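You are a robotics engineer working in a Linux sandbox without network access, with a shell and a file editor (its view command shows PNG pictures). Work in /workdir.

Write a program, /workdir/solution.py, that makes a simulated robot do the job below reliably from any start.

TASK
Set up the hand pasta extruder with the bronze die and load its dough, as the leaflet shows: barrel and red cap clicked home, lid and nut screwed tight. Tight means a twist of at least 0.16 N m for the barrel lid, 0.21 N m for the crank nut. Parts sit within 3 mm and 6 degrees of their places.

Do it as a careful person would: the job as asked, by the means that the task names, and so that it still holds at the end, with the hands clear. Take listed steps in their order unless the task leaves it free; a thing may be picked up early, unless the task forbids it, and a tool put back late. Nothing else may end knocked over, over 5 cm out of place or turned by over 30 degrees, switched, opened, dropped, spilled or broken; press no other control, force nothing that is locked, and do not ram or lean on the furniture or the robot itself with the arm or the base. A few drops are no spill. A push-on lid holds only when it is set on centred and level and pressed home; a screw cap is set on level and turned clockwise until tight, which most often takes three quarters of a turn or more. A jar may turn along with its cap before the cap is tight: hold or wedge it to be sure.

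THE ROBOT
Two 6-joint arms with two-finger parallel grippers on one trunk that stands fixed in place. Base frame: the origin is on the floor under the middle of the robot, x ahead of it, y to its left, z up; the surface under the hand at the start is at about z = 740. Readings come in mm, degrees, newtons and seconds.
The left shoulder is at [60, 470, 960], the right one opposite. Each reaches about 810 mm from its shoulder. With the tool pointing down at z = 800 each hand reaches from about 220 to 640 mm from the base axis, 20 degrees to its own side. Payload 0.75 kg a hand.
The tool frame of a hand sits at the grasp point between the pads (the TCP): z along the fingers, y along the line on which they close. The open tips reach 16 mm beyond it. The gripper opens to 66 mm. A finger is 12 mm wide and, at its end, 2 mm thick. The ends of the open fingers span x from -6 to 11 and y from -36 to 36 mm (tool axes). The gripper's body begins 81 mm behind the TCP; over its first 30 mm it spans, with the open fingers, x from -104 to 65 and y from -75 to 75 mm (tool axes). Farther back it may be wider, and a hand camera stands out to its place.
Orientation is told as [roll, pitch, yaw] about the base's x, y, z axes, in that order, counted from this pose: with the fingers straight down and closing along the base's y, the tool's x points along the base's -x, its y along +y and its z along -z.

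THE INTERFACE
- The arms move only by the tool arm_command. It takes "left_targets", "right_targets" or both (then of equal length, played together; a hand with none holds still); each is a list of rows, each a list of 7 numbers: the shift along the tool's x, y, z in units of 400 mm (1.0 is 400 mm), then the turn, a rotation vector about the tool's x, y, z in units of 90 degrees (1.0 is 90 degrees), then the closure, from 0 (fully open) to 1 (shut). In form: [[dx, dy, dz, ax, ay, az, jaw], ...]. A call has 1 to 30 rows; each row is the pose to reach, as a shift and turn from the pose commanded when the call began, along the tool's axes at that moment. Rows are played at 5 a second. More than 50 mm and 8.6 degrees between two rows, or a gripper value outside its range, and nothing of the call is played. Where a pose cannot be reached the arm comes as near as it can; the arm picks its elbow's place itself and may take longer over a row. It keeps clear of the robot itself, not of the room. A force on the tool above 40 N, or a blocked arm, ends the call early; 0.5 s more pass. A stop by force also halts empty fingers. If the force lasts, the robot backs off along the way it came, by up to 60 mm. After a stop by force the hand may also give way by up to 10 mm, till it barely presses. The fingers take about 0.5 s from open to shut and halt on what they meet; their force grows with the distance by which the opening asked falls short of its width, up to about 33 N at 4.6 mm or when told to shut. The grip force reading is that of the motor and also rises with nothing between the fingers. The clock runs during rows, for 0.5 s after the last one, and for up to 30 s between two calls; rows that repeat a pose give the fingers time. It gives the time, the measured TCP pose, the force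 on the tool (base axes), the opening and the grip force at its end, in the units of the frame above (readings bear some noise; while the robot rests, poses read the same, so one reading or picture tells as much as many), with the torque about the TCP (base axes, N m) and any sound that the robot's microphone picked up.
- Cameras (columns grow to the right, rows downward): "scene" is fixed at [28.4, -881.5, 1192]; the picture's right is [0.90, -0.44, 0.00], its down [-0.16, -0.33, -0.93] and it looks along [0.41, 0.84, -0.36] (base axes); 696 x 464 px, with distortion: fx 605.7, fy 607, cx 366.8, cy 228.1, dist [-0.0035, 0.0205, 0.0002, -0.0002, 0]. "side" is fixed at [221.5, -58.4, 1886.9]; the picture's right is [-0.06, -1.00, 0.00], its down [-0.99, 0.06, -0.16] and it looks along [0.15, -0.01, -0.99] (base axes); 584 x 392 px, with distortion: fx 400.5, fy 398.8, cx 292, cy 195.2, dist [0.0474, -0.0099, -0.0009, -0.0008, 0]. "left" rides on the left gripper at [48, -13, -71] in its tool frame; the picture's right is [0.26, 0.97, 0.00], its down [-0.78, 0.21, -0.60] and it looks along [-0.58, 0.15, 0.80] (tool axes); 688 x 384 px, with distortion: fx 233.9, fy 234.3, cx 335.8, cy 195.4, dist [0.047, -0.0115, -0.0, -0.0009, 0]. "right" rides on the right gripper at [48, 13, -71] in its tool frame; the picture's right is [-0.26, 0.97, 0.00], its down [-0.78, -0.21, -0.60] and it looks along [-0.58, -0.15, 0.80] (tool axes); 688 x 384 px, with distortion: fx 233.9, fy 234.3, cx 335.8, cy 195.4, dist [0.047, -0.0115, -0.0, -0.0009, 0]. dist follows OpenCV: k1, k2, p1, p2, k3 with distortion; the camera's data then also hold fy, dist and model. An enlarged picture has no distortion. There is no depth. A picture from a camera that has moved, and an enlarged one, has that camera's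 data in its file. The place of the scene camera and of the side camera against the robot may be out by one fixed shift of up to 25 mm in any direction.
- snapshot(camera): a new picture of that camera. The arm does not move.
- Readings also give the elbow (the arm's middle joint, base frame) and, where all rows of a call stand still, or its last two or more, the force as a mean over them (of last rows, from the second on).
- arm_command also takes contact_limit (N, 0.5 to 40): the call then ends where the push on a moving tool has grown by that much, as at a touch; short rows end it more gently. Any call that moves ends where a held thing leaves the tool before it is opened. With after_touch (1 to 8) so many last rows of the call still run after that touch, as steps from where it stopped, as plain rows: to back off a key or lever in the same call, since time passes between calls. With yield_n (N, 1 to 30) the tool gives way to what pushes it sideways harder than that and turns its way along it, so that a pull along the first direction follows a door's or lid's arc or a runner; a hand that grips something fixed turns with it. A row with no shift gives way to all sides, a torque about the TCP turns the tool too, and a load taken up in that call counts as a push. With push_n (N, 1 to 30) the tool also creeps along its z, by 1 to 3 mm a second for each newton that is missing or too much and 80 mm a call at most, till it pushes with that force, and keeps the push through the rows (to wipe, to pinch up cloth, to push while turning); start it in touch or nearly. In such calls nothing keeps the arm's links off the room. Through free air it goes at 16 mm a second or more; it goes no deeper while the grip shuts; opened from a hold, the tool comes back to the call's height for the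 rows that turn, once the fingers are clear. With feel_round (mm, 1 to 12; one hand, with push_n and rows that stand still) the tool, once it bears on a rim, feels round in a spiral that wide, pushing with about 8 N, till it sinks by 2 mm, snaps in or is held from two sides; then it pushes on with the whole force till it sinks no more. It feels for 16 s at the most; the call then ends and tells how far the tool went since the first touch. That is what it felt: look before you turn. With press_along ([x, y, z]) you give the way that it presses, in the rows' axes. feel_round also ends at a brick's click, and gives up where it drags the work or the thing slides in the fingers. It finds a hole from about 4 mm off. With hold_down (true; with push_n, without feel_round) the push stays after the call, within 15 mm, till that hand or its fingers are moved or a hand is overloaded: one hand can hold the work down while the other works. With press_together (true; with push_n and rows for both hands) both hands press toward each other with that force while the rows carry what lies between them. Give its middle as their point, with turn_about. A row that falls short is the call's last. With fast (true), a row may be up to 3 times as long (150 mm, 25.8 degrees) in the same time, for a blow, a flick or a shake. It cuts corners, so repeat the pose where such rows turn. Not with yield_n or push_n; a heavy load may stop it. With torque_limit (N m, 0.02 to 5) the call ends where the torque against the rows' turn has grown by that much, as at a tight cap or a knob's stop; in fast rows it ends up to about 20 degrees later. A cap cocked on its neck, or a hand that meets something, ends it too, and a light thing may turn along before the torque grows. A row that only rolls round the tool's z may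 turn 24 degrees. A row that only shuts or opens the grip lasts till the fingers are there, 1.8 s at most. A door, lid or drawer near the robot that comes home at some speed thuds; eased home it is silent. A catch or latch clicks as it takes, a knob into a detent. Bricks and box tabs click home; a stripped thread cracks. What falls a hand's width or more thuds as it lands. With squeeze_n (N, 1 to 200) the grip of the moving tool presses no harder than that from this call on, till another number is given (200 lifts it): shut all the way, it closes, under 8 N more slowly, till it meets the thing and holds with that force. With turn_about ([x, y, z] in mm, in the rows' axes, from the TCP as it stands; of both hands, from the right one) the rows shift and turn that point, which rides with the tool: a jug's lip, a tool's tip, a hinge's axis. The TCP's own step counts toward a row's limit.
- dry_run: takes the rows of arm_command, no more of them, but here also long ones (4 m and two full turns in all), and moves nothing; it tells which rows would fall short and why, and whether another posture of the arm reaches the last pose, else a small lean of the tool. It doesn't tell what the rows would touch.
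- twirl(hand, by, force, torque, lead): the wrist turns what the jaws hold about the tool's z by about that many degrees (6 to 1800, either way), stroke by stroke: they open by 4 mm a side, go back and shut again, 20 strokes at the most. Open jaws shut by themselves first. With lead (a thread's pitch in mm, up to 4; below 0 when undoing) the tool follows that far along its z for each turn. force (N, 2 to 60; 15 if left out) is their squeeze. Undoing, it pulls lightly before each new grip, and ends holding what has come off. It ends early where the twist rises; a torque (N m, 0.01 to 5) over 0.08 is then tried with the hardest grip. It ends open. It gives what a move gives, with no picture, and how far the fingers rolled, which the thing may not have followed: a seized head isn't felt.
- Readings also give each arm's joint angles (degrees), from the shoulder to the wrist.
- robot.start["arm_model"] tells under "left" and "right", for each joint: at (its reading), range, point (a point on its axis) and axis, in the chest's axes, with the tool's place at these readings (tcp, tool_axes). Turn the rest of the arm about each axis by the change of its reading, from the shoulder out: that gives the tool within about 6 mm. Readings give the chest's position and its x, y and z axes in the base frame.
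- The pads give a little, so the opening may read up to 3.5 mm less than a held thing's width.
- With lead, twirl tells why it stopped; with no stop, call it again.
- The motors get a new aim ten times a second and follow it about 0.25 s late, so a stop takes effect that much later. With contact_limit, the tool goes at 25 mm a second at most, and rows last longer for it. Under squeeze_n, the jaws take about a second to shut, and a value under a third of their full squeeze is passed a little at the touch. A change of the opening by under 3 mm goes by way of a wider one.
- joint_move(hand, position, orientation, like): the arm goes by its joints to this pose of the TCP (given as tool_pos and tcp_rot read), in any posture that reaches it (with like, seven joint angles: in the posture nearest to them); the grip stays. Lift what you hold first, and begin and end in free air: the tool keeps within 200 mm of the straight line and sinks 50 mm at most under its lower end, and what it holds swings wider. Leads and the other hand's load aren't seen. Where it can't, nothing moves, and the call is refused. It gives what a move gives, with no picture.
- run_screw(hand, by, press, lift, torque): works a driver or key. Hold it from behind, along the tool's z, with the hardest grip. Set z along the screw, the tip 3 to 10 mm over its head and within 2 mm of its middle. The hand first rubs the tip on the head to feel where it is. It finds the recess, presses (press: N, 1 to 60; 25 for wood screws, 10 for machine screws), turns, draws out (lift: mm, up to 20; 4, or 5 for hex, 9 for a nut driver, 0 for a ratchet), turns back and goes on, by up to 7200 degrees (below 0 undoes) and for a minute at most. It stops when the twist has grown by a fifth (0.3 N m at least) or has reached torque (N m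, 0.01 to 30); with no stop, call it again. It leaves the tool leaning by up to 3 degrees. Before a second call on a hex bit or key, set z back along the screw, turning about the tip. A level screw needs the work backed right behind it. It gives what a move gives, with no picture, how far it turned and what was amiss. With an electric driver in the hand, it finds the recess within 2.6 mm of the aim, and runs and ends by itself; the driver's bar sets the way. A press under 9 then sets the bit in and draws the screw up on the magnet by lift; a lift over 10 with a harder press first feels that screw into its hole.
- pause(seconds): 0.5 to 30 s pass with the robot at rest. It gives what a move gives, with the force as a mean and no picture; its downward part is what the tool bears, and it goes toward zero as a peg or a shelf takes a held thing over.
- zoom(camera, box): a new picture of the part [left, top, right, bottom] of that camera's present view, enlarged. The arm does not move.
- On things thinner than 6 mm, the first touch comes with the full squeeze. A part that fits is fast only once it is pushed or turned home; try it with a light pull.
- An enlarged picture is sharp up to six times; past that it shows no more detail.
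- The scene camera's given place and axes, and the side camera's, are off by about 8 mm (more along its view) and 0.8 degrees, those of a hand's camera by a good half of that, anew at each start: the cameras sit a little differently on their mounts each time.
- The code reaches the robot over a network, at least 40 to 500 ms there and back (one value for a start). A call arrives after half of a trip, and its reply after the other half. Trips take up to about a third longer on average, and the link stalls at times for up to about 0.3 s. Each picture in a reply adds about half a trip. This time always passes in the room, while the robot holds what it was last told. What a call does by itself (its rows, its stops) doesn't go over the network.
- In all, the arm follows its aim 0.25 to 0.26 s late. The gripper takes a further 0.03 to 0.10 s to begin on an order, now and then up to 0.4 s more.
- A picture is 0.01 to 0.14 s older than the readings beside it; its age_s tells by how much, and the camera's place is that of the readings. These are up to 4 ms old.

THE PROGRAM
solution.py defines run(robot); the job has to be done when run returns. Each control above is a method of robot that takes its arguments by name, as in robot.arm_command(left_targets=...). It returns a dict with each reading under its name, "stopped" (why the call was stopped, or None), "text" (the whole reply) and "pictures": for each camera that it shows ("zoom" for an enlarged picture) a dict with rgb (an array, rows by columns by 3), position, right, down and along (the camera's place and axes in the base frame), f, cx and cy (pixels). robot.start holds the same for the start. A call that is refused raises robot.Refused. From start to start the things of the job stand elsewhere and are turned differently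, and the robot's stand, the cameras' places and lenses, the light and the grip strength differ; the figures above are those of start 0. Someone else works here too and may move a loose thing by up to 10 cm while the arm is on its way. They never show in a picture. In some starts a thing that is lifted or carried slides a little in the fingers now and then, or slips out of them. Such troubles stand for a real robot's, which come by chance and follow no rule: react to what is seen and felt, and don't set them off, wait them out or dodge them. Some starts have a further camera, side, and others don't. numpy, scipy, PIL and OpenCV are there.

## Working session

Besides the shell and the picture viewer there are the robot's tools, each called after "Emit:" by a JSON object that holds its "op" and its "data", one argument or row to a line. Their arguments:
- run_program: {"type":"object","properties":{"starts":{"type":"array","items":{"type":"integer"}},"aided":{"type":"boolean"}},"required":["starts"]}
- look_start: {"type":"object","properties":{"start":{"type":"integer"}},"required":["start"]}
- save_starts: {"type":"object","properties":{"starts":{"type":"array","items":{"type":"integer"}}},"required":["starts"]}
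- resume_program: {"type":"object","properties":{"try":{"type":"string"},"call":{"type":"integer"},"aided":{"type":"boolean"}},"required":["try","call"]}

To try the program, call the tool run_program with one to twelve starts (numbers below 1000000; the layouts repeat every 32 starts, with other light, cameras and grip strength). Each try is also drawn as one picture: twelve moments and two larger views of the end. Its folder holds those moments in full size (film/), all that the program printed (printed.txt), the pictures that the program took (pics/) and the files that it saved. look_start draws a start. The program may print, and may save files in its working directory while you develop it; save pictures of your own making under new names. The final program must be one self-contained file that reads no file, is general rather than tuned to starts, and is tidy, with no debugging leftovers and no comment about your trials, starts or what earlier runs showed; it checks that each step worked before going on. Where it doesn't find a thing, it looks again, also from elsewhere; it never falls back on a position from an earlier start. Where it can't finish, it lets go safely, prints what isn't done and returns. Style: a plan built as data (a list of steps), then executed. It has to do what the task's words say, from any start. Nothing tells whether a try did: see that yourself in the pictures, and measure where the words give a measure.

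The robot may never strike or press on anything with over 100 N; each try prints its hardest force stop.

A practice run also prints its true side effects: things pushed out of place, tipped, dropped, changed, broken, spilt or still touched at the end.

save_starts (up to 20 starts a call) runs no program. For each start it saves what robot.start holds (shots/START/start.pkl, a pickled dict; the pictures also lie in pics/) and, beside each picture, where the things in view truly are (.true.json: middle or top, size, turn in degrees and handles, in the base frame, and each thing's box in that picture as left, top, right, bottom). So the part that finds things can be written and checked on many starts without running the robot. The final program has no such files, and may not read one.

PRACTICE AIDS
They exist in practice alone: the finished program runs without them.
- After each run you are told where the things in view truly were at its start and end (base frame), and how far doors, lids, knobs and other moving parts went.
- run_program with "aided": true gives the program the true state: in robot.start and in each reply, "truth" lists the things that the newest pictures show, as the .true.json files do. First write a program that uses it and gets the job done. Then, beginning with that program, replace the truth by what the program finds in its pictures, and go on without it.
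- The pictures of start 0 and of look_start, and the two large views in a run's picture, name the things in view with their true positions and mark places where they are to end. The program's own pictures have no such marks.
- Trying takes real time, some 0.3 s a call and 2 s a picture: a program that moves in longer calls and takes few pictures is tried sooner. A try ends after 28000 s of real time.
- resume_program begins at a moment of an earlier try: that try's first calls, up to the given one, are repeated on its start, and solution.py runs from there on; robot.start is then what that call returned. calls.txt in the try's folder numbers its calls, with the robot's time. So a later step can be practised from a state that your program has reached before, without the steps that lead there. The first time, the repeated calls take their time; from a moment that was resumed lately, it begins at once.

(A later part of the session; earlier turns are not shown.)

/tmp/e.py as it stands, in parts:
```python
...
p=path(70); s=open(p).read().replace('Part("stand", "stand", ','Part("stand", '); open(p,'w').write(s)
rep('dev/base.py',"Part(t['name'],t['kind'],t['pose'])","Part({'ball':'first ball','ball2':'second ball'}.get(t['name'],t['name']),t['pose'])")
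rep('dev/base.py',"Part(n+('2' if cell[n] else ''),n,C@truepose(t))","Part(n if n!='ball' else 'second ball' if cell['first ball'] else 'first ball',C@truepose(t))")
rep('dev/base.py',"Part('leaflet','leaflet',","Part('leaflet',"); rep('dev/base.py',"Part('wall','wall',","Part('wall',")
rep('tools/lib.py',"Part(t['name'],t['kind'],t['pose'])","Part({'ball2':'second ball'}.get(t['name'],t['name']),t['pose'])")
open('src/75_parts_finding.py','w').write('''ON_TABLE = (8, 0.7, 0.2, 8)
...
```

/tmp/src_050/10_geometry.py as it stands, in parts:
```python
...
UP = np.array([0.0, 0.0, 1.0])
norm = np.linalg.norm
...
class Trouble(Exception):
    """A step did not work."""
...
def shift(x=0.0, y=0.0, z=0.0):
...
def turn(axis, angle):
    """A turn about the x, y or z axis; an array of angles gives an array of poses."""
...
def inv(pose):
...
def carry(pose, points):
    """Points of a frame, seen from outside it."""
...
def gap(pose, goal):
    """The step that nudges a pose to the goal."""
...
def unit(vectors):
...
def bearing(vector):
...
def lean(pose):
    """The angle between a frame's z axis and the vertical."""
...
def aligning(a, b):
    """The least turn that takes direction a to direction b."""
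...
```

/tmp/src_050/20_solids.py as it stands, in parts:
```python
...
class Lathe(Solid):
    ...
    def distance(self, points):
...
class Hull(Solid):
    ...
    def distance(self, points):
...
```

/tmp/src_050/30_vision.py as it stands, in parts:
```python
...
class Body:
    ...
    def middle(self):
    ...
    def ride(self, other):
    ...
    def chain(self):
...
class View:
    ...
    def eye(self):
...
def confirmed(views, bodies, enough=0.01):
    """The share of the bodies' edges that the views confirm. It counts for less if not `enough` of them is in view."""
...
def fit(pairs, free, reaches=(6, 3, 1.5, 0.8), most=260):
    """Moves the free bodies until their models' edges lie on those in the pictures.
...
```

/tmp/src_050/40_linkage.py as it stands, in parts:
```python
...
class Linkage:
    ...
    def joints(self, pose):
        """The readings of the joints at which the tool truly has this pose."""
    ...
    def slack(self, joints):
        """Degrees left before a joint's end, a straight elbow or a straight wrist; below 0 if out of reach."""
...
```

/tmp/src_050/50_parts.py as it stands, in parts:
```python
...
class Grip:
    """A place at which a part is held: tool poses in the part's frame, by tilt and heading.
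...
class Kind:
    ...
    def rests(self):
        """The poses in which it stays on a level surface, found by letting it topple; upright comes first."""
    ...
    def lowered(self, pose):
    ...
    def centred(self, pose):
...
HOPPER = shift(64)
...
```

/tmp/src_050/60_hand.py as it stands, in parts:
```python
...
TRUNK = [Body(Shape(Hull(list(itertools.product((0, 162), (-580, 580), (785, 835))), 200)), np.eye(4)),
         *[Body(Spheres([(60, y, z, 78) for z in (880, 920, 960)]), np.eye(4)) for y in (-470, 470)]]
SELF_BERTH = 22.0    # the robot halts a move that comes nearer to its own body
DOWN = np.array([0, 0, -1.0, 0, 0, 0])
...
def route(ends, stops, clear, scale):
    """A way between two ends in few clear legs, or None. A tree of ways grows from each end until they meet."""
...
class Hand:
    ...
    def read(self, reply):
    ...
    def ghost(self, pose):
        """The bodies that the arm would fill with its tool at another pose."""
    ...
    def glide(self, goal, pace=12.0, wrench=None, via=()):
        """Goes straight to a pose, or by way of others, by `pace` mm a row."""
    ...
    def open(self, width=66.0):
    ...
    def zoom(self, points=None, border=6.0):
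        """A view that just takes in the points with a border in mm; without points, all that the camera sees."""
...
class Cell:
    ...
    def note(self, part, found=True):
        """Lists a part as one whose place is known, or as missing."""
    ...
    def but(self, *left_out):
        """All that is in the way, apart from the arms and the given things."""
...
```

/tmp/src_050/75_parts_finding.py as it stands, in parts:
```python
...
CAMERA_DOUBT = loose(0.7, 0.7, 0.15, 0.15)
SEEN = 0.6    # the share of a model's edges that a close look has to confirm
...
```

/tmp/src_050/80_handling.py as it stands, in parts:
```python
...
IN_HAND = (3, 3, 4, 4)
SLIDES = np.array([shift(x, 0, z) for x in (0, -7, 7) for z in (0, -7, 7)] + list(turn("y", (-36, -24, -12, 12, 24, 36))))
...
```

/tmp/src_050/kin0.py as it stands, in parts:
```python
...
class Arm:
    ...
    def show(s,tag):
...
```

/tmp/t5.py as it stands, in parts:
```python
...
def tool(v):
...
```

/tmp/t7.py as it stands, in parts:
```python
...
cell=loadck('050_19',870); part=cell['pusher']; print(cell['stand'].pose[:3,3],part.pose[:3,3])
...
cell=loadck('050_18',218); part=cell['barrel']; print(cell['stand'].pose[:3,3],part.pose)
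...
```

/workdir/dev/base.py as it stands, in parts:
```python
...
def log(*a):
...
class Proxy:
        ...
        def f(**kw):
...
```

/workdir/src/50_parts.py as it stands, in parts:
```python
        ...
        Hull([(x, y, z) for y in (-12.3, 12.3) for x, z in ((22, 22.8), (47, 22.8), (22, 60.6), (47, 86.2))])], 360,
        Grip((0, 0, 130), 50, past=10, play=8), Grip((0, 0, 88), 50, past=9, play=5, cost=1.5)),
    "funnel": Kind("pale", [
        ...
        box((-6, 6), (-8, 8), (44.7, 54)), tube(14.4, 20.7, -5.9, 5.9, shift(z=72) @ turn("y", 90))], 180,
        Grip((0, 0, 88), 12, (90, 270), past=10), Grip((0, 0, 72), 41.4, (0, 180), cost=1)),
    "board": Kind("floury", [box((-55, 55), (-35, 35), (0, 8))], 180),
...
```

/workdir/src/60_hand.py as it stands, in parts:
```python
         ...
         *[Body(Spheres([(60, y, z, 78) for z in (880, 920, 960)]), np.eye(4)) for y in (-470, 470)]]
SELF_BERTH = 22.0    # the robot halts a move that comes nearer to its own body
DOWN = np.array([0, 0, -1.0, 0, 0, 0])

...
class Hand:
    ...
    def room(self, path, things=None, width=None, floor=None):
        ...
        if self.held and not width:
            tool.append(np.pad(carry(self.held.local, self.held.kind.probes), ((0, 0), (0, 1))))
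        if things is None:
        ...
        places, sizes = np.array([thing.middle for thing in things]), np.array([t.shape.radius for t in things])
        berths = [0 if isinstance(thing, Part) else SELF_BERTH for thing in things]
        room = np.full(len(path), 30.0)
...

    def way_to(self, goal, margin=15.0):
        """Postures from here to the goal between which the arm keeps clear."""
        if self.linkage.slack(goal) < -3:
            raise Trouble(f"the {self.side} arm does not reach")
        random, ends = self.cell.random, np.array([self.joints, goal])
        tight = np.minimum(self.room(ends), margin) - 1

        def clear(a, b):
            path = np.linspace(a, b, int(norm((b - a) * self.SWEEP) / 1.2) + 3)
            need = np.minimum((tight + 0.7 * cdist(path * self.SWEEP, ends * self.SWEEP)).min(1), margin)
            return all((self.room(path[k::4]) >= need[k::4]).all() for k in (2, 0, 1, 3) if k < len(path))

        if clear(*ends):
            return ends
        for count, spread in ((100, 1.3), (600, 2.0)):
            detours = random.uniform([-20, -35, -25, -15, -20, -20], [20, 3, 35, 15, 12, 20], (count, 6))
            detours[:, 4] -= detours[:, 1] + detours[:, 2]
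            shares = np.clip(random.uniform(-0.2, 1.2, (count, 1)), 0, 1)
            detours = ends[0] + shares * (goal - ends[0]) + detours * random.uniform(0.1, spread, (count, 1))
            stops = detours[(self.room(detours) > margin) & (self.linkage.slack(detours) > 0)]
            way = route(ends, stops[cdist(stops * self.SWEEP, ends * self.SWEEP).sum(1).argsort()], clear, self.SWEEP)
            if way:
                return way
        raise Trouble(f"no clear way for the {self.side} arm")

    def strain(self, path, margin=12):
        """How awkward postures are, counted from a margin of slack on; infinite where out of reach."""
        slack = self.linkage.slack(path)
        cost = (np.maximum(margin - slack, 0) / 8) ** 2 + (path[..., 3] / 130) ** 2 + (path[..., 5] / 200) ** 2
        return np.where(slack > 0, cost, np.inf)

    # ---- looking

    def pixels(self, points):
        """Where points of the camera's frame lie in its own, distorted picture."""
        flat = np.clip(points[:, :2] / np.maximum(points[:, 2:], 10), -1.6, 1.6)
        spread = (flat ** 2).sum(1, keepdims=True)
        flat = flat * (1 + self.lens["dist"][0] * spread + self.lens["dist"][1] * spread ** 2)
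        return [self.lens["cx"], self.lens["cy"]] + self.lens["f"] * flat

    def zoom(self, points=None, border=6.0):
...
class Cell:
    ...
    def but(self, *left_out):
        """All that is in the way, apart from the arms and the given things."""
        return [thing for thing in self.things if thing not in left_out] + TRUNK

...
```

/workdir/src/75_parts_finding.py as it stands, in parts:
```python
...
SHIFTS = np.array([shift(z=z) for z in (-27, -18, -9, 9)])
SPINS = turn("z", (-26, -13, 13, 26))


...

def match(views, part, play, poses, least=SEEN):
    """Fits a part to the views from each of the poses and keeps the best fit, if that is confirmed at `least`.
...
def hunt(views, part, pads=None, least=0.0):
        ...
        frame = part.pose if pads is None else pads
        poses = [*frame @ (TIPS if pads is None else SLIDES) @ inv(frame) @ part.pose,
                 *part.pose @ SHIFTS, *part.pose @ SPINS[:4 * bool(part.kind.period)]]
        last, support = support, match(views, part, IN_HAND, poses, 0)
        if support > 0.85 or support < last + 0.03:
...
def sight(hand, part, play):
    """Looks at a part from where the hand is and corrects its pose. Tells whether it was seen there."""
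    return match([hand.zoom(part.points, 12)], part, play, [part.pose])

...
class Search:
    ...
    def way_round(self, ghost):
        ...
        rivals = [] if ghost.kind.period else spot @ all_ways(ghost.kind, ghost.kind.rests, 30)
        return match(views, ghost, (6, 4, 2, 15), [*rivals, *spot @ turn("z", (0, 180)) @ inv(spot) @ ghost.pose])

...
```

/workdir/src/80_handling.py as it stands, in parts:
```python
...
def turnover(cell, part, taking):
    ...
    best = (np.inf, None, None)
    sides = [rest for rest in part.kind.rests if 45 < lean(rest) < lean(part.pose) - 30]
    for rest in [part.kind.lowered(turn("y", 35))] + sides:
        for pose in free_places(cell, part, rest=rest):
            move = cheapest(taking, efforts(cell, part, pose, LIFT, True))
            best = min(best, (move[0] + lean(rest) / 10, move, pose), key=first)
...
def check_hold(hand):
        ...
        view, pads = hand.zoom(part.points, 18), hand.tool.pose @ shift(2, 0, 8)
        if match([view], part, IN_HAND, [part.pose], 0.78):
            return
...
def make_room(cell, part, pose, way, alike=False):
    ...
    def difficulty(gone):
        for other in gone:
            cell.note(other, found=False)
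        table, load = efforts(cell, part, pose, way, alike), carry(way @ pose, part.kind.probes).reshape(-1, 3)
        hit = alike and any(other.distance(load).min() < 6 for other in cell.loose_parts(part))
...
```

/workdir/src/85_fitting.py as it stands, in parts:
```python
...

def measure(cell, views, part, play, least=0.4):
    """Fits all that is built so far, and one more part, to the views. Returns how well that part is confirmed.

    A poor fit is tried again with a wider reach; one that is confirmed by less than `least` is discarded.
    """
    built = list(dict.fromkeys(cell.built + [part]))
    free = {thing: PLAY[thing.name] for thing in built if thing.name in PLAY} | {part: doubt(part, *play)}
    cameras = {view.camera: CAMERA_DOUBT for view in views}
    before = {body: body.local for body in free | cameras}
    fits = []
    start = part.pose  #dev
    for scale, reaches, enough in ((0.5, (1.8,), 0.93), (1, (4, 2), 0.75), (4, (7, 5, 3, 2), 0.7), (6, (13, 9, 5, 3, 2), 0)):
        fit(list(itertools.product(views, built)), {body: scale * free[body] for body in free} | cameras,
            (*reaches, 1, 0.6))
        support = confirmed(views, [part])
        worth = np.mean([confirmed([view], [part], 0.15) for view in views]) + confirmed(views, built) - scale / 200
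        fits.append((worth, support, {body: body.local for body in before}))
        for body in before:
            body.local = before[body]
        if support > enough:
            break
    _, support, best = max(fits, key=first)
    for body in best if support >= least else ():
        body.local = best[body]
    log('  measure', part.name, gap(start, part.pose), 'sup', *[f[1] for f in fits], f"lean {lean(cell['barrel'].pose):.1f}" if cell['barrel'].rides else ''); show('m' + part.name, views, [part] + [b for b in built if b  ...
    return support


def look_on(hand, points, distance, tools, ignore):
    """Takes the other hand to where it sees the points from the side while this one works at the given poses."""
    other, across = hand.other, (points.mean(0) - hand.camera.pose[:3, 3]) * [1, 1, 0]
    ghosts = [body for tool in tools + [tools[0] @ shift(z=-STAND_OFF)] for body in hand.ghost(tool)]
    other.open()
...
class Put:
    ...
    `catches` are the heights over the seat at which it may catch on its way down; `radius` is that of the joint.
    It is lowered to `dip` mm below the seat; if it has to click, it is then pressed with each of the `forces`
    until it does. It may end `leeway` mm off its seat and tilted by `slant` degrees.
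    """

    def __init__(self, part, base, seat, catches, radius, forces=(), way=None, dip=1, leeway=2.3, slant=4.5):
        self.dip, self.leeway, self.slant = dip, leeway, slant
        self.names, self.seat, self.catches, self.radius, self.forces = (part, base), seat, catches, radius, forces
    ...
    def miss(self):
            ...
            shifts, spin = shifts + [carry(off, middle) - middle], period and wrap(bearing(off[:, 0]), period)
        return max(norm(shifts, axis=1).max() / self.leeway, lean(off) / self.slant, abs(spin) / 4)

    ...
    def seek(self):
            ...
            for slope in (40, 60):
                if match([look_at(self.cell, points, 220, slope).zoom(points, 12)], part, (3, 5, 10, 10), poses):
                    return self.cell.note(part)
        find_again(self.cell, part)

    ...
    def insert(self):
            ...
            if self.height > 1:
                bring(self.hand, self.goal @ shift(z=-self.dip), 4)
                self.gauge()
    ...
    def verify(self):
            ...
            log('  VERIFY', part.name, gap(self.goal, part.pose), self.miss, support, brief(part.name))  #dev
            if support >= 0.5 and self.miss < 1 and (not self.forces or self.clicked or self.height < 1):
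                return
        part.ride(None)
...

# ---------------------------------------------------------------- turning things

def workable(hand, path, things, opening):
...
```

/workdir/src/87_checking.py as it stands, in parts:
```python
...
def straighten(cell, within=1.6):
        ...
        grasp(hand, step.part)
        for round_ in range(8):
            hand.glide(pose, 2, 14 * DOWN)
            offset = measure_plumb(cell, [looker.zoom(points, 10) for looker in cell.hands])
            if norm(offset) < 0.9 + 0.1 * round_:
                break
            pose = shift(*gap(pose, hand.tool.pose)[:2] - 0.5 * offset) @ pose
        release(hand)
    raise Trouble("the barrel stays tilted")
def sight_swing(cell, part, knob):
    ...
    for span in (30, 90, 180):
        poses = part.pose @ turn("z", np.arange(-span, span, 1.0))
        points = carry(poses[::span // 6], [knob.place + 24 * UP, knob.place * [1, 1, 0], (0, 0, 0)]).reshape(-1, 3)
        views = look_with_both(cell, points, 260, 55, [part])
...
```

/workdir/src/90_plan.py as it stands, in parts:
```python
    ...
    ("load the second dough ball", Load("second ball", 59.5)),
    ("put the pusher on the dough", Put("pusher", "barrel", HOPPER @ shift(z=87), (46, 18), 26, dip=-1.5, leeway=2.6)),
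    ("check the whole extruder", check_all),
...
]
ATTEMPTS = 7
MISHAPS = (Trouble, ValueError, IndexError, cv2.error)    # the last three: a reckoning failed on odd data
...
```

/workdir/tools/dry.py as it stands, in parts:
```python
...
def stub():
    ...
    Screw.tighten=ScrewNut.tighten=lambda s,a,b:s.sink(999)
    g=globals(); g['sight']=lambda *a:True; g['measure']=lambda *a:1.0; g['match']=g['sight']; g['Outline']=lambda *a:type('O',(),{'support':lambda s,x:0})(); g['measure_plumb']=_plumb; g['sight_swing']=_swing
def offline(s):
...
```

```bash
cd /workdir && cat > /tmp/e2.py <<'E'
exec(open('tools/ed.py').read())
rep(50,'''Grip((0, 0, 130), 50, past=10, play=8), Grip((0, 0, 88), 50, past=9, play=5, cost=1.5)),''','''Grip((0, 0, 130), 50, past=10, play=8), Grip((0, 0, 88), 50, past=9, play=5, cost=1.5),
        Grip((0, 0, 140), 50, past=9, play=5, cost=6), Grip((64, 0, 97), 41.6, past=8, play=4, cost=5)),''')
rep(50,'''Grip((0, 0, 72), 41.4, (0, 180), cost=1)),''','''Grip((0, 0, 72), 41.4, (0, 180), cost=1),
        Grip((0, 0, 41), 32, cost=6)),''')
rep(60,'''            tool.append(np.pad(carry(self.held.local, self.held.kind.probes), ((0, 0), (0, 1))))''','''            tool.append(np.insert(carry(self.held.local, self.held.kind.probes), 3, LOAD_BERTH, 1))''')
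rep(60,'''berths = [0 if isinstance(thing, Part) else SELF_BERTH for thing in things]''','''berths = [0 if isinstance(thing, Part) and thing not in self.cell.missing else WIDE_BERTH for thing in things]''')
rep(60,'''SELF_BERTH = 22.0    # the robot halts a move that comes nearer to its own body
''','''WIDE_BERTH = 22.0    # kept from where a missing part last was, and from the robot's body, near which it halts a move
LOAD_BERTH = 14.0    # by this much a carried part is taken to be larger, as it may slide in the fingers
''')
rep(60,'''        return [thing for thing in self.things if thing not in left_out] + TRUNK''','''        return [thing for thing in self.things + self.missing if thing not in left_out] + TRUNK''')
rep(80,'''        for other in gone:
            cell.note(other, found=False)
''','''        for other in gone:
            cell.things.remove(other)
''')
redef(60,'way_to','''
    def way_to(self, goal, margin=15.0):
        """Postures from here to the goal between which the arm keeps clear. A load is kept level and over the table."""
        if self.linkage.slack(goal) < -3:
            raise Trouble(f"the {self.side} arm does not reach")
        ends = np.array([self.joints, goal])
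        tight, tools = np.minimum(self.room(ends), margin) - 1, self.linkage.tool(ends)
        ups, nearest = tools[:, 2, :3], min(*tools[:, 0, 3] - 25, 330)

        def steady(poses):
            return cdist(poses[:, 2, :3], ups).sum(1).max() < norm(ups[1] - ups[0]) + 0.9 and poses[:, 0, 3].min() > nearest

        def clear(a, b):
            path = np.linspace(a, b, int(norm((b - a) * self.SWEEP) / 1.2) + 3)
            need = np.minimum((tight + 0.7 * cdist(path * self.SWEEP, ends * self.SWEEP)).min(1), margin)
            return (not careful or steady(self.linkage.tool(path))) and all(
                (self.room(path[k::4]) >= need[k::4]).all() for k in (2, 0, 1, 3) if k < len(path))

        for careful, count, spread in ((self.held, 100, 1.3), (self.held, 600, 2.0), (False, 600, 2.0))[:2 + bool(self.held)]:
            if clear(*ends):
                return ends
            stops = self.detours(ends, count, spread, ups if careful else None)
            stops = stops[(self.room(stops) > margin) & (self.linkage.slack(stops) > 0)]
            way = route(ends, stops[cdist(stops * self.SWEEP, ends * self.SWEEP).sum(1).argsort()], clear, self.SWEEP)
            if way:
                return way
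        raise Trouble(f"no clear way for the {self.side} arm")

    def detours(self, ends, count, spread, ups):
        """Random postures round the straight way between two. `ups` are the tool's directions that point up at its ends."""
        random = self.cell.random
        steps = random.uniform([-20, -35, -25, -15, -20, -20], [20, 3, 35, 15, 12, 20], (count, 6))
        steps[:, 4] -= steps[:, 1] + steps[:, 2]
        shares = np.clip(random.uniform(-0.2, 1.2, (count, 1)), 0, 1)
        postures = ends[0] + shares * (ends[1] - ends[0]) + steps * random.uniform(0.1, spread, (count, 1))
        if ups is None:
            return postures
        poses = zip(self.linkage.tool(postures), ups[0] + shares * (ups[1] - ups[0]))
        return self.linkage.joints(np.array([pose @ aligning(up, pose[2, :3]) for pose, up in poses]))
''')
E
python3 /tmp/e2.py; grep -n SELF_BERTH src/*.py; OMP_NUM_THREADS=1 python3 /tmp/t7.py | grep -E "^take|^leave"; for d in runs/04[6-9]_* runs/050_*; do awk -v d=${d#runs/} '/STEP load the first/{p=1} /STEP check/{p=0} p&&/STEP put the pusher/{q=1} p&&!q&&/  down/{gsub(/.*down /,""); s=$0} p&&/VERIFY.*ball/{n=split($0,a,"tilt "); printf "%s %s t%d/%d | ", (k++?"":d), substr(s,1,16), a[2],a[3]} q&&/VERIFY pusher/{printf "%s ",$NF} END{if(k)print ""}' $d/log.txt; done | sed 's/  */ /g' | cut -c1-170
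```

```text
leave l0:1.6/54 l1:inf/0 l2:inf/0 r0:1.2/60 r1:1.1/78 r2:inf/0
take0 l0:inf/0 l1:0.5/11 l2:1.0/242 r0:inf/0 r1:inf/0 r2:inf/0
take l0:inf/0 l1:inf/0 l2:0.5/64 r0:inf/0 r1:inf/0 r2:0.6/26
take l0:inf/0 l1:inf/0 l2:inf/0 l3:inf/0 r0:inf/0 r1:18.8/1 r2:inf/0 r3:2.8/39
048_start1 [-0.8 -1.6 -7.9 t61/0 | [-0.8 -0.9 -6.6 t1/0 | t1 
048_start2 [ 0.5 -0.5 -12 t0/0 | [-0.5 0.5 -9. t53/1 | t0 
048_start3 [ -1.5 -1.4 -12 t0/1 | [ 0.2 -0.5 -10 t0/1 | t0 t1 t0 t0 t1 t0 t0 
048_start4 [-0.2 0.2 -6.8 t0/0 | [ -0.8 -1.6 -11 t0/0 | t0 t0 t0 t0 t0 t0 t0 
048_start5 [ 0.1 -0.4 -5. t5/0 | [ -1.3 0.5 -15 t48/0 | t9 t10 t8 t10 t5 t4 t3 t4 t0 
048_start8 [ -1. 0. -11 t0/0 | [-0.8 -1.5 -8. t1/0 | t0 t0 t0 t0 t0 t0 t0 
049_start10 [ -2. -0.1 -16 t1/0 | [ -2.2 -1.3 -14 t17/0 | t0 
049_start11 [ 0.1 0.3 -10 t0/53 | [ 0.8 1. -9. t1/44 | t5 t5 t4 t4 t3 t3 t1 
049_start9 [ -0.1 1.6 -11 t0/0 | [ -1.5 0.8 -10 t0/1 | t0 
050_start12 [ -2. 0.3 -11 t0/0 | [ -1.6 1.1 -10 t0/0 | t11 t11 t10 t10 t76 t76 t74 t74 
050_start14 [ 0.4 -1. -10 t1/0 | [-1. 0.4 -9.2 t128/0 | t1 
050_start15 [ -1.3 2. -11 t0/50 | [ -0.9 0.5 -11 t52/53 | t3 
050_start17 [-0.7 1.9 -8.2 t54/65 | [ -0.3 1.6 -10 t54/126 | t0 
050_start19 [ 1.4 -0.5 -14 t1/0 | [ 0.7 -0.3 -11 t1/48 | 
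050_start6 [ 1.4 -0.5 -4.6 t1/0 | [ 0.2 -1. -8.3 t25/1 | t3 
050_start7 [-1.9 -0.2 -8.5 t44/0 | [-1. -0.4 -8.2 t56/0 | t5 t5 t5 t5 t2 awk: fatal: cannot open file `runs/047_start4/log.txt' for reading: No such file or directory
```

```bash
cd /workdir && tools/f 050_7 "check the whole" "zzz" | head -9; tools/f 050_7 "turn the crank" "load" | head -20; n=$(tools/f 050_7 "check the whole" zzz | grep "sight crank" | head -3 | cut -d' ' -f1 | xargs printf '%04d_ '); rm -f view/a.png; python3 tools/ov.py 050_7 3 0.66 $n
```

```text
979 STEP check the whole extruder
985 sight crank [ 2.3 -0.5 0.1 -13.9 -8.1 -17.7] 0.29 1 2
990 sight crank [ 0.9 0.4 -0.4 -10.4 -11.9 -15.5] 0.29 1 2
995 sight crank [ -0.3 -0.9 0.3 102.4 37.5 125.3] 0.35 1 2
996 TROUBLE the crank is not made out @ check_all>align>sight_swing
1000 sight crank [ 1. 0.1 0.4 -12.8 -9.7 -17.9] 0.32 1 2
1005 sight crank [ 0.5 0.1 -0.9 -24.8 -7.6 -34.8] 0.23 1 2
1010 sight crank [ -1.7 0.2 0.6 -14.1 -7.3 -20.3] 0.26 1 2
1011 TROUBLE the crank is not made out @ check_all>align>sight_swing
748 STEP turn the crank and the wire arm to their places
754 sight crank [ 0.6 -0.3 0.2 -0.1 -0.5 -0.2] 0.83 1 2
754 align 0.29 crank[517, 47, 1018] y90 t2
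758 sight wire arm [-0.9 -0.3 -0.8 -0.1 -1.2 -0.8] 0.87 1 2
758 align 0.66 wire arm[460, 117, 801] y165 t2
758 STEP stand the barrel upright
762 plumb [-3.5 4.9] nut[517, 4, 1017] y-180 t2
772 plumb [-4.7 -1.2] nut[516, -1, 1017] y180 t2
775 plumb [-1.7 0.1] nut[519, 1, 1017] y-180 t1
778 plumb [-2. -0.9] nut[519, 0, 1017] y-180 t1
781 plumb [-1.6 -1.4] nut[519, 0, 1017] y-179 t1
784 plumb [-1. 0.1] nut[520, 0, 1017] y-179 t1
790 plumb [-0.2 0.9] nut[520, 1, 1017] y-179 t1
```

View /workdir/view/a.png

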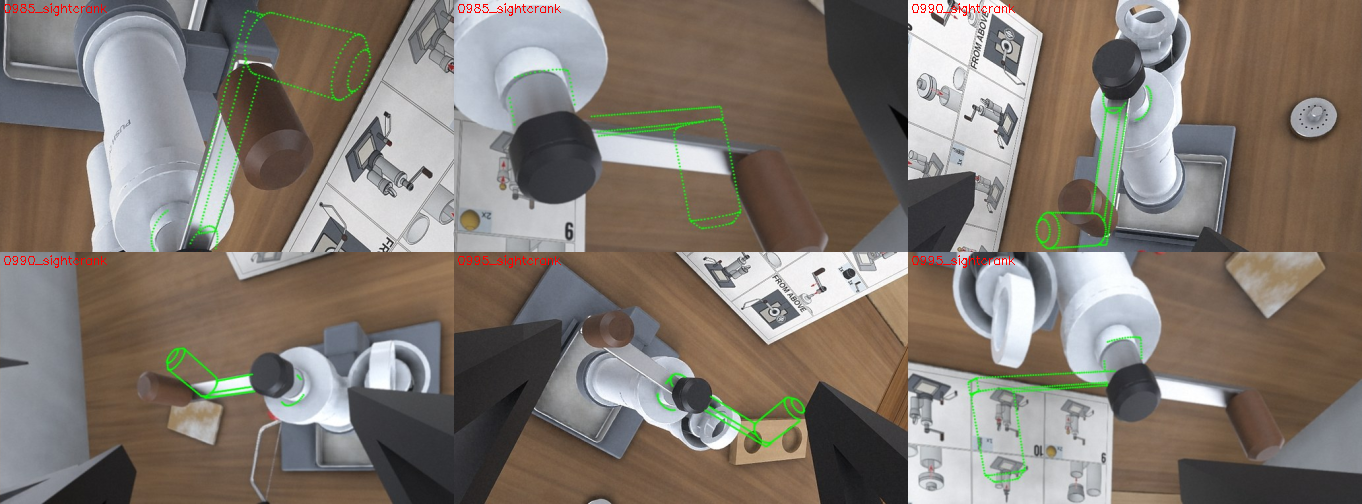

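```bash
cd /workdir && cat > /tmp/e3.py <<'E'
exec(open('tools/ed.py').read())
rep(75,'''        poses = [*frame @ (TIPS if pads is None else SLIDES) @ inv(frame) @ part.pose,
                 *part.pose @ SHIFTS, *part.pose @ SPINS[:4 * bool(part.kind.period)]]
''','''        poses = [*spun(part), *part.pose @ SHIFTS, *frame @ (TIPS if pads is None else SLIDES)[1:] @ inv(frame) @ part.pose]
''')
rep(75,'''SPINS = turn("z", (-26, -13, 13, 26))
''','')
rep(75,'''def match(views''','''def spun(part):
    """A part's pose and, unless it is round, some that are turned a little about its axis."""
    return part.pose @ turn("z", (0, -26, -13, 13, 26) if part.kind.period else [0])


def match(views''')
rep(75,'''part, play, [part.pose])''','''part, play, spun(part))''')
rep(80,'''match([view], part, IN_HAND, [part.pose], 0.78)''','''match([view], part, IN_HAND, spun(part), 0.78)''')
rep(75,'''        return match(views, ghost, (6, 4, 2, 15), [*rivals, *spot @ turn("z", (0, 180)) @ inv(spot) @ ghost.pose])''',
'''        match(views, ghost, (6, 4, 2, 15), [*rivals, *spot @ turn("z", (0, 180)) @ inv(spot) @ ghost.pose], 0)
        return hunt(views, ghost, least=0.65)''')
redef(85,'measure','''
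def measure(cell, views, part, play, least=0.4):
    """Fits all that is built so far, and one more part, to the views. Returns how well that part is confirmed.

    A poor fit is tried again with a wider reach; one that is confirmed by less than `least` is discarded.
    """
    built = list(dict.fromkeys(cell.built + [part]))
    free = {thing: PLAY[thing.name] for thing in built if thing.name in PLAY} | {part: doubt(part, *play)}
    cameras = {view.camera: CAMERA_DOUBT for view in views}
    before = {body: body.local for body in free | cameras}
    fits = []
    start = part.pose  #dev
    for scale, reaches, enough in ((0.5, (1.8,), 0.93), (1, (4, 2), 0.75), (4, (7, 5, 3, 2), 0.73),
                                   (6, (13, 9, 5, 3, 2), 0.73), (0.5, (2,), 0))[:4 + (min(play) >= 1)]:
        if not enough:
            hunt(views, part)
        fit(list(itertools.product(views, built)), {body: scale * free[body] for body in free} | cameras,
            (*reaches, 1, 0.6))
        support = confirmed(views, [part])
        worth = np.mean([confirmed([view], [part], 0.15) for view in views]) + confirmed(views, built) - len(fits) / 100
        unsure = [body for body in free if body not in part.chain() and confirmed(views, [body], 0.15) < SEEN]
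        fits.append((worth, support, {body: body.local for body in before if body not in unsure}))
        for body in before:
            body.local = before[body]
        if max(fits, key=first)[1] > enough:
            break
    _, support, best = max(fits, key=first)
    for body in best if support >= least else ():
        body.local = best[body]
    log('  measure', part.name, gap(start, part.pose), 'sup', *[f[1] for f in fits], f"lean {lean(cell['barrel'].pose):.1f}" if cell['barrel'].rides else '', *[b.name for b in free if b not in best]); show('m' + part.name, views, [part] + [b for b in built if b is not part])  #dev
    return support
''')
rep(85,'''                if match([look_at(self.cell, points, 220, slope).zoom(points, 12)], part, (3, 5, 10, 10), poses):
                    return self.cell.note(part)
''','''                views = look_with_both(self.cell, points, 230, slope, [part])
                if match(views, part, (3, 5, 10, 10), poses, 0.3) and hunt(views, part, least=SEEN):
                    return self.cell.note(part)
                part.pose = poses[-1]
''')
rep(85,'''            if support >= 0.5 and self.miss < 1 and (not self.forces or self.clicked or self.height < 1):
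''','''            home = not self.forces or self.clicked or self.height < 1 and "snap" in cell.heard
            if support >= 0.5 and self.miss < 1 and home:
''')
rep(85,'''    It is lowered to `dip` mm below the seat; if it has to click, it is then pressed with each of the `forces`
    until it does. It may end `leeway` mm off its seat and tilted by `slant` degrees.''','''    If it has to click, it is pressed with each of the `forces` until it does. It may end `leeway` mm off its seat
    and tilted by `slant` degrees.''')
rep(85,'''way=None, dip=1, leeway=2.3, slant=4.5):
        self.dip, self.leeway, self.slant = dip, leeway, slant''','''way=None, leeway=2.3, slant=4.5):
        self.leeway, self.slant = leeway, slant''')
rep(85,'shift(z=-self.dip)','shift(z=-1)')
rep(85,'''# ---------------------------------------------------------------- turning things
''','''class Balance(Put):
    """The step of standing the pusher on the dough.

    It leans if the top ball lies askew. It is then put in anew, and its foot rolls the ball against that lean.
    """

    def offer(self):
        self.sideways = unit(self.part.pose[:3, 2] * [1, 1, 0]) * (self.astray < 15)
        self.leeway += 0.1 * self.sideways.any()
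        super().offer()

    def press(self):
        if self.sideways.any():
            stops = [shift(*side * self.sideways + up * UP) @ self.goal for side, up in ((0, 5), (3, 5), (3, -2), (-3, -2))]
            bring(self.hand, shift(*-self.sideways - UP) @ self.goal, 2, via=stops)
            log('  roll', self.sideways, gap(self.goal, self.part.pose))  #dev


# ---------------------------------------------------------------- turning things
''')
rep(90,'''Put("pusher", "barrel", HOPPER @ shift(z=87), (46, 18), 26, dip=-1.5, leeway=2.6)''','''Balance("pusher", "barrel", HOPPER @ shift(z=87), (46, 18), 26)''')
rep(90,'ATTEMPTS = 7','ATTEMPTS = 10')
rep(87,'''        poses = part.pose @ turn("z", np.arange(-span, span, 1.0))
''','''        poses = shift(*part.pose[:3, 3]) @ turn("z", bearing(part.pose[:, 0]) + np.arange(-span, span))
''')
E
python3 /tmp/e3.py; cat /tmp/t4.py; grep -h "VERIFY pusher" runs/048_*/log.txt runs/049_*/log.txt runs/050_*/log.txt | sed 's/.*VERIFY pusher//; s/  */ /g' | awk '!s[$NF $(NF-2)]++' | head -24; grep plumb runs/050_start12/log.txt | sed 's/.*plumb//; s/  */ /g; s/nut.*\] y[-0-9]*//' | tr '\n' ';'
```

```text
import sys; sys.argv=['x']
exec(open('/workdir/tools/dry.py').read().split("if __name")[0])
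stub()
def find_again(cell,part):
    if lean(part.pose)<50: part.pose=shift(*part.middle[:2],740)@part.kind.centred(np.eye(4))
    cell.note(part)
cell=offline(0); keep=list(cell.things)
for n in ('wire arm','crank'):
    p=cell[n]; home=p.pose
    for r in p.kind.rests[1:]:
        p.pose=free_places(cell,p,rest=r)[0]; LOG.clear(); S.hits=[]; t=time.process_time(); e=''
        try:
            h=fetch(cell,p,cell['stand'].pose@(POST@shift(z=52.2)@turn('z',164.5) if n=='wire arm' else shift(z=246)@turn('z',125)),np.array([shift(z=15),shift(z=56)])); release(h)
        except Trouble as x: e=str(x)
        p.pose=home
        for h in cell.hands: h.tried.clear(); h.held=None; h.joints=h.linkage.joints(pointing(own_side(h,PARKING),0,10)); h.update()
        print(n,'%.0f'%lean(r),'%.0fs'%(time.process_time()-t),e,[l[6+len(n):30+len(n)] for l in LOG if l.startswith('fetch')],set(S.hits),flush=True)
 [-0.3 -0.6 -0.8 0. 0.3 -0.5] 0.46 0.73 pusher[473, -65, 951] y90 t1
 [ 0.3 0.3 -1.5 0.5 1.3 -0.7] 0.85 0.79 pusher[471, 37, 951] y-93 t0
 [ 0.9 0.1 -2.7 -0.2 -0.3 0.3] 1.26 0.84 pusher[470, -114, 950] y-91 t0
 [-0.7 -0.7 -2.3 0.2 -0.4 1. ] 1.16 0.77 pusher[468, -115, 950] y-91 t1
 [ 0.4 -0.9 -2. 3. 2. 0.3] 1.97 0.74 pusher[477, -79, 947] y89 t9
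 [ 0.6 -0.5 -1.8 3.6 2.3 1.5] 2.04 0.72 pusher[478, -79, 947] y91 t10
 [ 0.8 -0. -1.1 2.2 1.4 0.1] 1.28 0.81 pusher[477, -77, 947] y90 t8
 [-1.3 0.7 -1. 0.3 -0.1 0.8] 0.78 0.80 pusher[474, -75, 948] y90 t5
 [-0.2 0.7 -1.5 -3. 2.2 0.8] 1.70 0.81 pusher[471, -61, 951] y88 t4
 [-0.9 0.9 -0.8 -2.5 2.7 0.3] 1.45 0.78 pusher[471, -61, 951] y89 t3
 [ 5.4 -2.4 -4.6 -4.2 -2.6 0.2] 2.89 0.52 pusher[573, -12, 952] y-94 t5
 [-5. -0.3 2.7 -2.8 0.4 -1.9] 2.20 0.66 pusher[573, -13, 952] y-91 t4
 [-0.5 0.6 1.4 0.2 1.3 1.2] 0.62 0.78 pusher[470, -114, 952] y-90 t0
 [ 0.5 -0.1 1. -1.6 -9.7 -0.3] 2.84 0.84 pusher[463, -113, 951] y87 t11
 [-6.4 -0.1 -3.3 -1.3 1.5 -1.7] 2.76 0.65 pusher[464, -113, 951] y87 t10
 [0. 0. 0. 0. 0. 0.] 0.00 0.39 pusher[475, -151, 781] y-120 t76
 [0. 0. 0. 0. 0. 0.] 0.00 0.34 pusher[454, -153, 782] y99 t74
 [ 0.4 0.7 -0.4 -0.3 -2.1 0.6] 0.63 0.65 pusher[466, -64, 950] y-92 t3
 [ 1.4 0.3 0.9 1.4 -1.2 -0.9] 0.65 0.77 pusher[520, -65, 952] y88 t2
 [-6.7 -0.5]  t2; [-2.6 2.2]  t1; [-2.9 0.3]  t1; [-5.1 -0.8]  t1; [-3.1 1.3]  t1; [-3.2 1.7]  t1; [-3.4 1.5]  t1; [-4.5 0.4]  t2; [-5.8 -1.3]  t2; [-5.5 -3.1]  t2; [-2.8 1.8]  t1; [-3.8 -0.6]  t1; [-4.2 -0.4]  t1; [-4.7 0.3]  t1; [-4.7 -0.2]  t1; [-5.3 -0.2]  t1; [-3.8 1.2]  t1; [-5.4 -0.6]  t1; [-4.5 -1.2]  t1; [0.4 0.1]  t1; [0.2 2. ]  t1;
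```

```bash
cd /workdir && cat > /tmp/e4.py <<'E'
exec(open('tools/ed.py').read())
rep(85,'norm(shifts, axis=1).max() / self.leeway','norm(shifts / self.leeway, axis=1).max()')
rep(85,'self.leeway, self.slant = leeway, slant','self.leeway, self.slant = np.ones(3) * leeway, slant')
rep(90,'(46, 18), 26)','(46, 18), 26, leeway=(2.2, 2.2, 4.5))')
rep(87,'''        for round_ in range(8):
            hand.glide(pose, 2, 14 * DOWN)
            offset = measure_plumb(cell, [looker.zoom(points, 10) for looker in cell.hands])
''','''        offset, gain = np.zeros(2), 0
        for round_ in range(8):
            hand.glide(pose, 2, 14 * DOWN)
            last, offset = offset, measure_plumb(cell, [looker.zoom(points, 10) for looker in cell.hands])
''')
rep(87,'''            pose = shift(*gap(pose, hand.tool.pose)[:2] - 0.5 * offset) @ pose
''','''            stuck = offset @ last > 0.7 * last @ last
            gain = 0.5 + stuck * (gain - 0.1)
            pose = shift(*gap(pose, hand.tool.pose)[:2] - gain * offset) @ pose
''')
rep('tools/dry.py',"g['match']=g['sight'];","g['match']=g['hunt']=g['sight'];")
E
python3 /tmp/e4.py; time tools/dryall 4 13 16 18 19 10
```

```text
L4 ring[521   0] 1484s cpu98 | OUT: 14s | pan:2x | barrel: cinf piv60.0 | stand_the_barrel_upright: HIT right/lid -2 in straighten | firstball:2x 17s | secondball:2x 16s | pusher:2x
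L10 ring[521 -50] 1425s cpu87 | OUT: 12s | funnel:2x | stand_the_barrel_upright: HIT right/lid -2 in straighten | firstball:2x 19s | secondball:2x 17s | pusher:2x
L13 ring[471  50] 1336s cpu164 | OUT: 16s | pan:2x | barrel:2x cinf 97s piv-120.0 | stand_the_barrel_upright: HIT right/lid -2 in straighten
L16 ring[571  50] 1613s cpu69 | OUT: 14s | pan:2x | die:2x | barrel: cinf piv-95.0 HIT right/left finger -3 in bring,right/left finger -3 in release | auger:2x | lid:2x | nut:2x | stand_the_barrel_upright: HIT right/lid -2 in straighten
L18 ring[521 -50] 1370s cpu91 | OUT: 16s | barrel: cinf piv90.0 | funnel:2x | stand_the_barrel_upright: HIT right/lid -2 in straighten | firstball:2x 19s | secondball:2x 15s | pusher:2x
L19 ring[471  50] 1320s cpu74 | OUT: 22s | stand_the_barrel_upright: HIT right/lid -2 in straighten | pusher:2x
real	5m32.614s
user	9m29.527s
sys	0m16.241s
```

```bash
cd /workdir && export OMP_NUM_THREADS=1 && cat > tools/drop.py <<'E'
# stub: parts dropped at random places and rests; which cannot be fetched?
import sys; A=sys.argv[1:]; sys.argv=['x']
exec(open('/workdir/tools/dry.py').read().split("if __name")[0])
stub()
def find_again(cell,part):
    if lean(part.pose)<50: part.pose=shift(*part.middle[:2],740)@part.kind.centred(np.eye(4))
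    cell.note(part)
T0=time.time(); rnd=np.random.default_rng(int(A[0])); ok=[]
while time.time()-T0<float(A[1]):
    L=rnd.integers(20); cell=offline(L); steps=[s for s in __import__('copy').deepcopy(putting_steps()) if cell[s.names[0]]]
    k=rnd.choice([i for i,s in enumerate(steps) if not A[2:] or s.names[0] in A[2:]])
    for s in steps[:k]: p=cell[s.names[0]]; p.ride(cell[s.names[1]]); p.local=getattr(s,'rest',s.seat)
    s=steps[k]; p=cell[s.names[0]]; s.base=cell[s.names[1]]; a=p.middle[:2]; b=s.goal[:2,3]
    for _ in range(200):
        r=p.kind.rests[rnd.integers(len(p.kind.rests))]; xy=a+(b-a)*rnd.uniform(0,1)+rnd.normal(size=2)*50
        p.pose=shift(*xy,740)@turn('z',rnd.uniform(0,360))@p.kind.centred(r)
        if min(t.distance(p.points).min() for t in cell.but(p))>2 and xy[0]<cell['leaflet'].pose[0,3]: break
    LOG.clear(); d=f'L{L} {p.name} lean{lean(r):.0f} at{(xy-cell["stand"].pose[:2,3]).round()} ring{cell["stand"].pose[:2,3].round()} z->{bearing(p.pose[:,2]):.0f} x->{bearing(p.pose[:,0]):.0f}'; P=p.pose
    try: fetch(cell,p,s.goal,s.way); ok.append(p.name[:4])
    except Trouble as x:
        print(d,str(x)[:25],[l[6+len(p.name):22+len(p.name)] for l in LOG if l.startswith('fetch')][:3],flush=True)
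        with open('/tmp/drops.pkl','ab') as f: pickle.dump((L,k,P,d),f)
print('ok',len(ok),*ok)
E
rm -f /tmp/drops.pkl; (python3 tools/drop.py 1 330 > /tmp/o1 2>&1 & (python3 tools/dry.py -v 16 | grep -B3 "HIT right/left" | cut -c1-100 | head -8;  python3 tools/drop.py 2 250) > /tmp/o2 2>&1; wait); cat /tmp/o1 /tmp/o2
```

```text
L1 cap lean90 at[ 133. -147.] ring[471.   0.] z->20 x->110 there is no way to grip t [' inf inf inf ']
L2 wire arm lean144 at[-98. 226.] ring[471. 100.] z->11 x->100 there is no way to grip t [' inf inf inf ']
ok 17 auge auge seco push cran barr seco seco cran cap funn pan push seco pan auge funn
fetch barrel inf 5.7 [ 397.1 -420. ] 0.0 -95.0 
take barrel right tilt 35.0 moved [0. 0. 0. 0. 0. 0.]
  pivot -95.0 [2. 0. 6.] 49 0.1
HIT right/left finger -3 in bring
HIT right/left finger -3 in release
--
  final funnel 0.0 
  final pusher 0.0 
L8 crank lean154 at[-120. -240.] ring[571. -50.] z->69 x->62 there is no way to grip t [' inf inf inf ']
ok 17 cap push wire die funn seco cran pan pan lid cap nut cran auge wire firs funn
```

```bash
cd /workdir && export OMP_NUM_THREADS=1 && cat > tools/drop2.py <<'E'
import sys; A=sys.argv[1:]; sys.argv=['x']
exec(open('/workdir/tools/drop.py').read().split("T0=")[0].replace('A=sys.argv[1:];',''))
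def tab(t): return ' '.join(f'{h.side[0]}{i%len(p.kind.grips)}:{c.min():.1f}/{np.isfinite(c).sum()}' for i,((h,g),c) in enumerate(t.items()))
for L,k,P,d in records('/tmp/drops.pkl'):
    cell=offline(L); steps=[s for s in __import__('copy').deepcopy(putting_steps()) if cell[s.names[0]]]
    for s in steps[:k]: p=cell[s.names[0]]; p.ride(cell[s.names[1]]); p.local=getattr(s,'rest',s.seat)
    s=steps[k]; p=cell[s.names[0]]; s.base=cell[s.names[1]]; p.pose=P; LOG.clear()
    print(d,tab(efforts(cell,p,P,LIFT)),[(t.name,round(t.distance(p.points).min())) for t in cell.but(p) if t.distance(p.points).min()<50])
    try: fetch(cell,p,s.goal,s.way); print('ok')
    except Trouble as x: print(x)
    print([l[6+len(p.name):22+len(p.name)] for l in LOG if l.startswith('fetch')])
E
python3 tools/drop2.py
```

```text
L8 crank lean154 at[-120. -240.] ring[571. -50.] z->69 x->62 l0:inf/0 r0:0.5/231 []
there is no way to grip the crank
[' inf inf inf ']
L1 cap lean90 at[ 133. -147.] ring[471.   0.] z->20 x->110 l0:inf/0 l1:inf/0 r0:inf/0 r1:inf/0 [('auger', 17)]
there is no way to grip the cap
[' inf inf inf ']
L2 wire arm lean144 at[-98. 226.] ring[471. 100.] z->11 x->100 l0:1.3/57 r0:inf/0 [('stand', 42)]
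there is no way to grip the wire arm
[' inf inf inf ']
```

```bash
cd /workdir && export OMP_NUM_THREADS=1 && cat > /tmp/e5.py <<'E'
exec(open('tools/ed.py').read())
rep(80,'''    sides = [rest for rest in part.kind.rests if 45 < lean(rest) < lean(part.pose) - 30]
    for rest in [part.kind.lowered(turn("y", 35))] + sides:
        for pose in free_places(cell, part, rest=rest):
''','''    tipped = [part.kind.lowered(turn("y", tip) @ turn("z", side))
              for tip in (35, 75) for side in range(0, part.kind.period or 1, 90)]
    for rest in sorted(tipped + part.kind.rests[1:], key=lean):
        for pose in free_places(cell, part, rest=rest) if lean(rest) < min(lean(part.pose) - 30, 10 * best[0]) else ():
''')
E
python3 /tmp/e5.py; time python3 tools/drop2.py; cat dev/full.py; python3 tools/build.py dev/base.py dev/full.py; rm -rf /tmp/src_051; cp -r src /tmp/src_051
```

```text
L8 crank lean154 at[-120. -240.] ring[571. -50.] z->69 x->62 l0:inf/0 r0:0.5/231 []
ok
[' inf inf 7.7 [ 3', ' 35.3 11.6 [ 379', ' 10.9 11.7 ']
L1 cap lean90 at[ 133. -147.] ring[471.   0.] z->20 x->110 l0:inf/0 l1:inf/0 r0:inf/0 r1:inf/0 [('auger', 17)]
there is no way to grip the cap
[' inf inf inf ']
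L2 wire arm lean144 at[-98. 226.] ring[471. 100.] z->11 x->100 l0:1.3/57 r0:inf/0 [('stand', 42)]
ok
[' inf inf 11.6 [3', ' 3.1 ']
def experiment(robot): job(robot)
2810 lines
real	3m9.836s
user	3m2.347s
sys	0m7.411s
```

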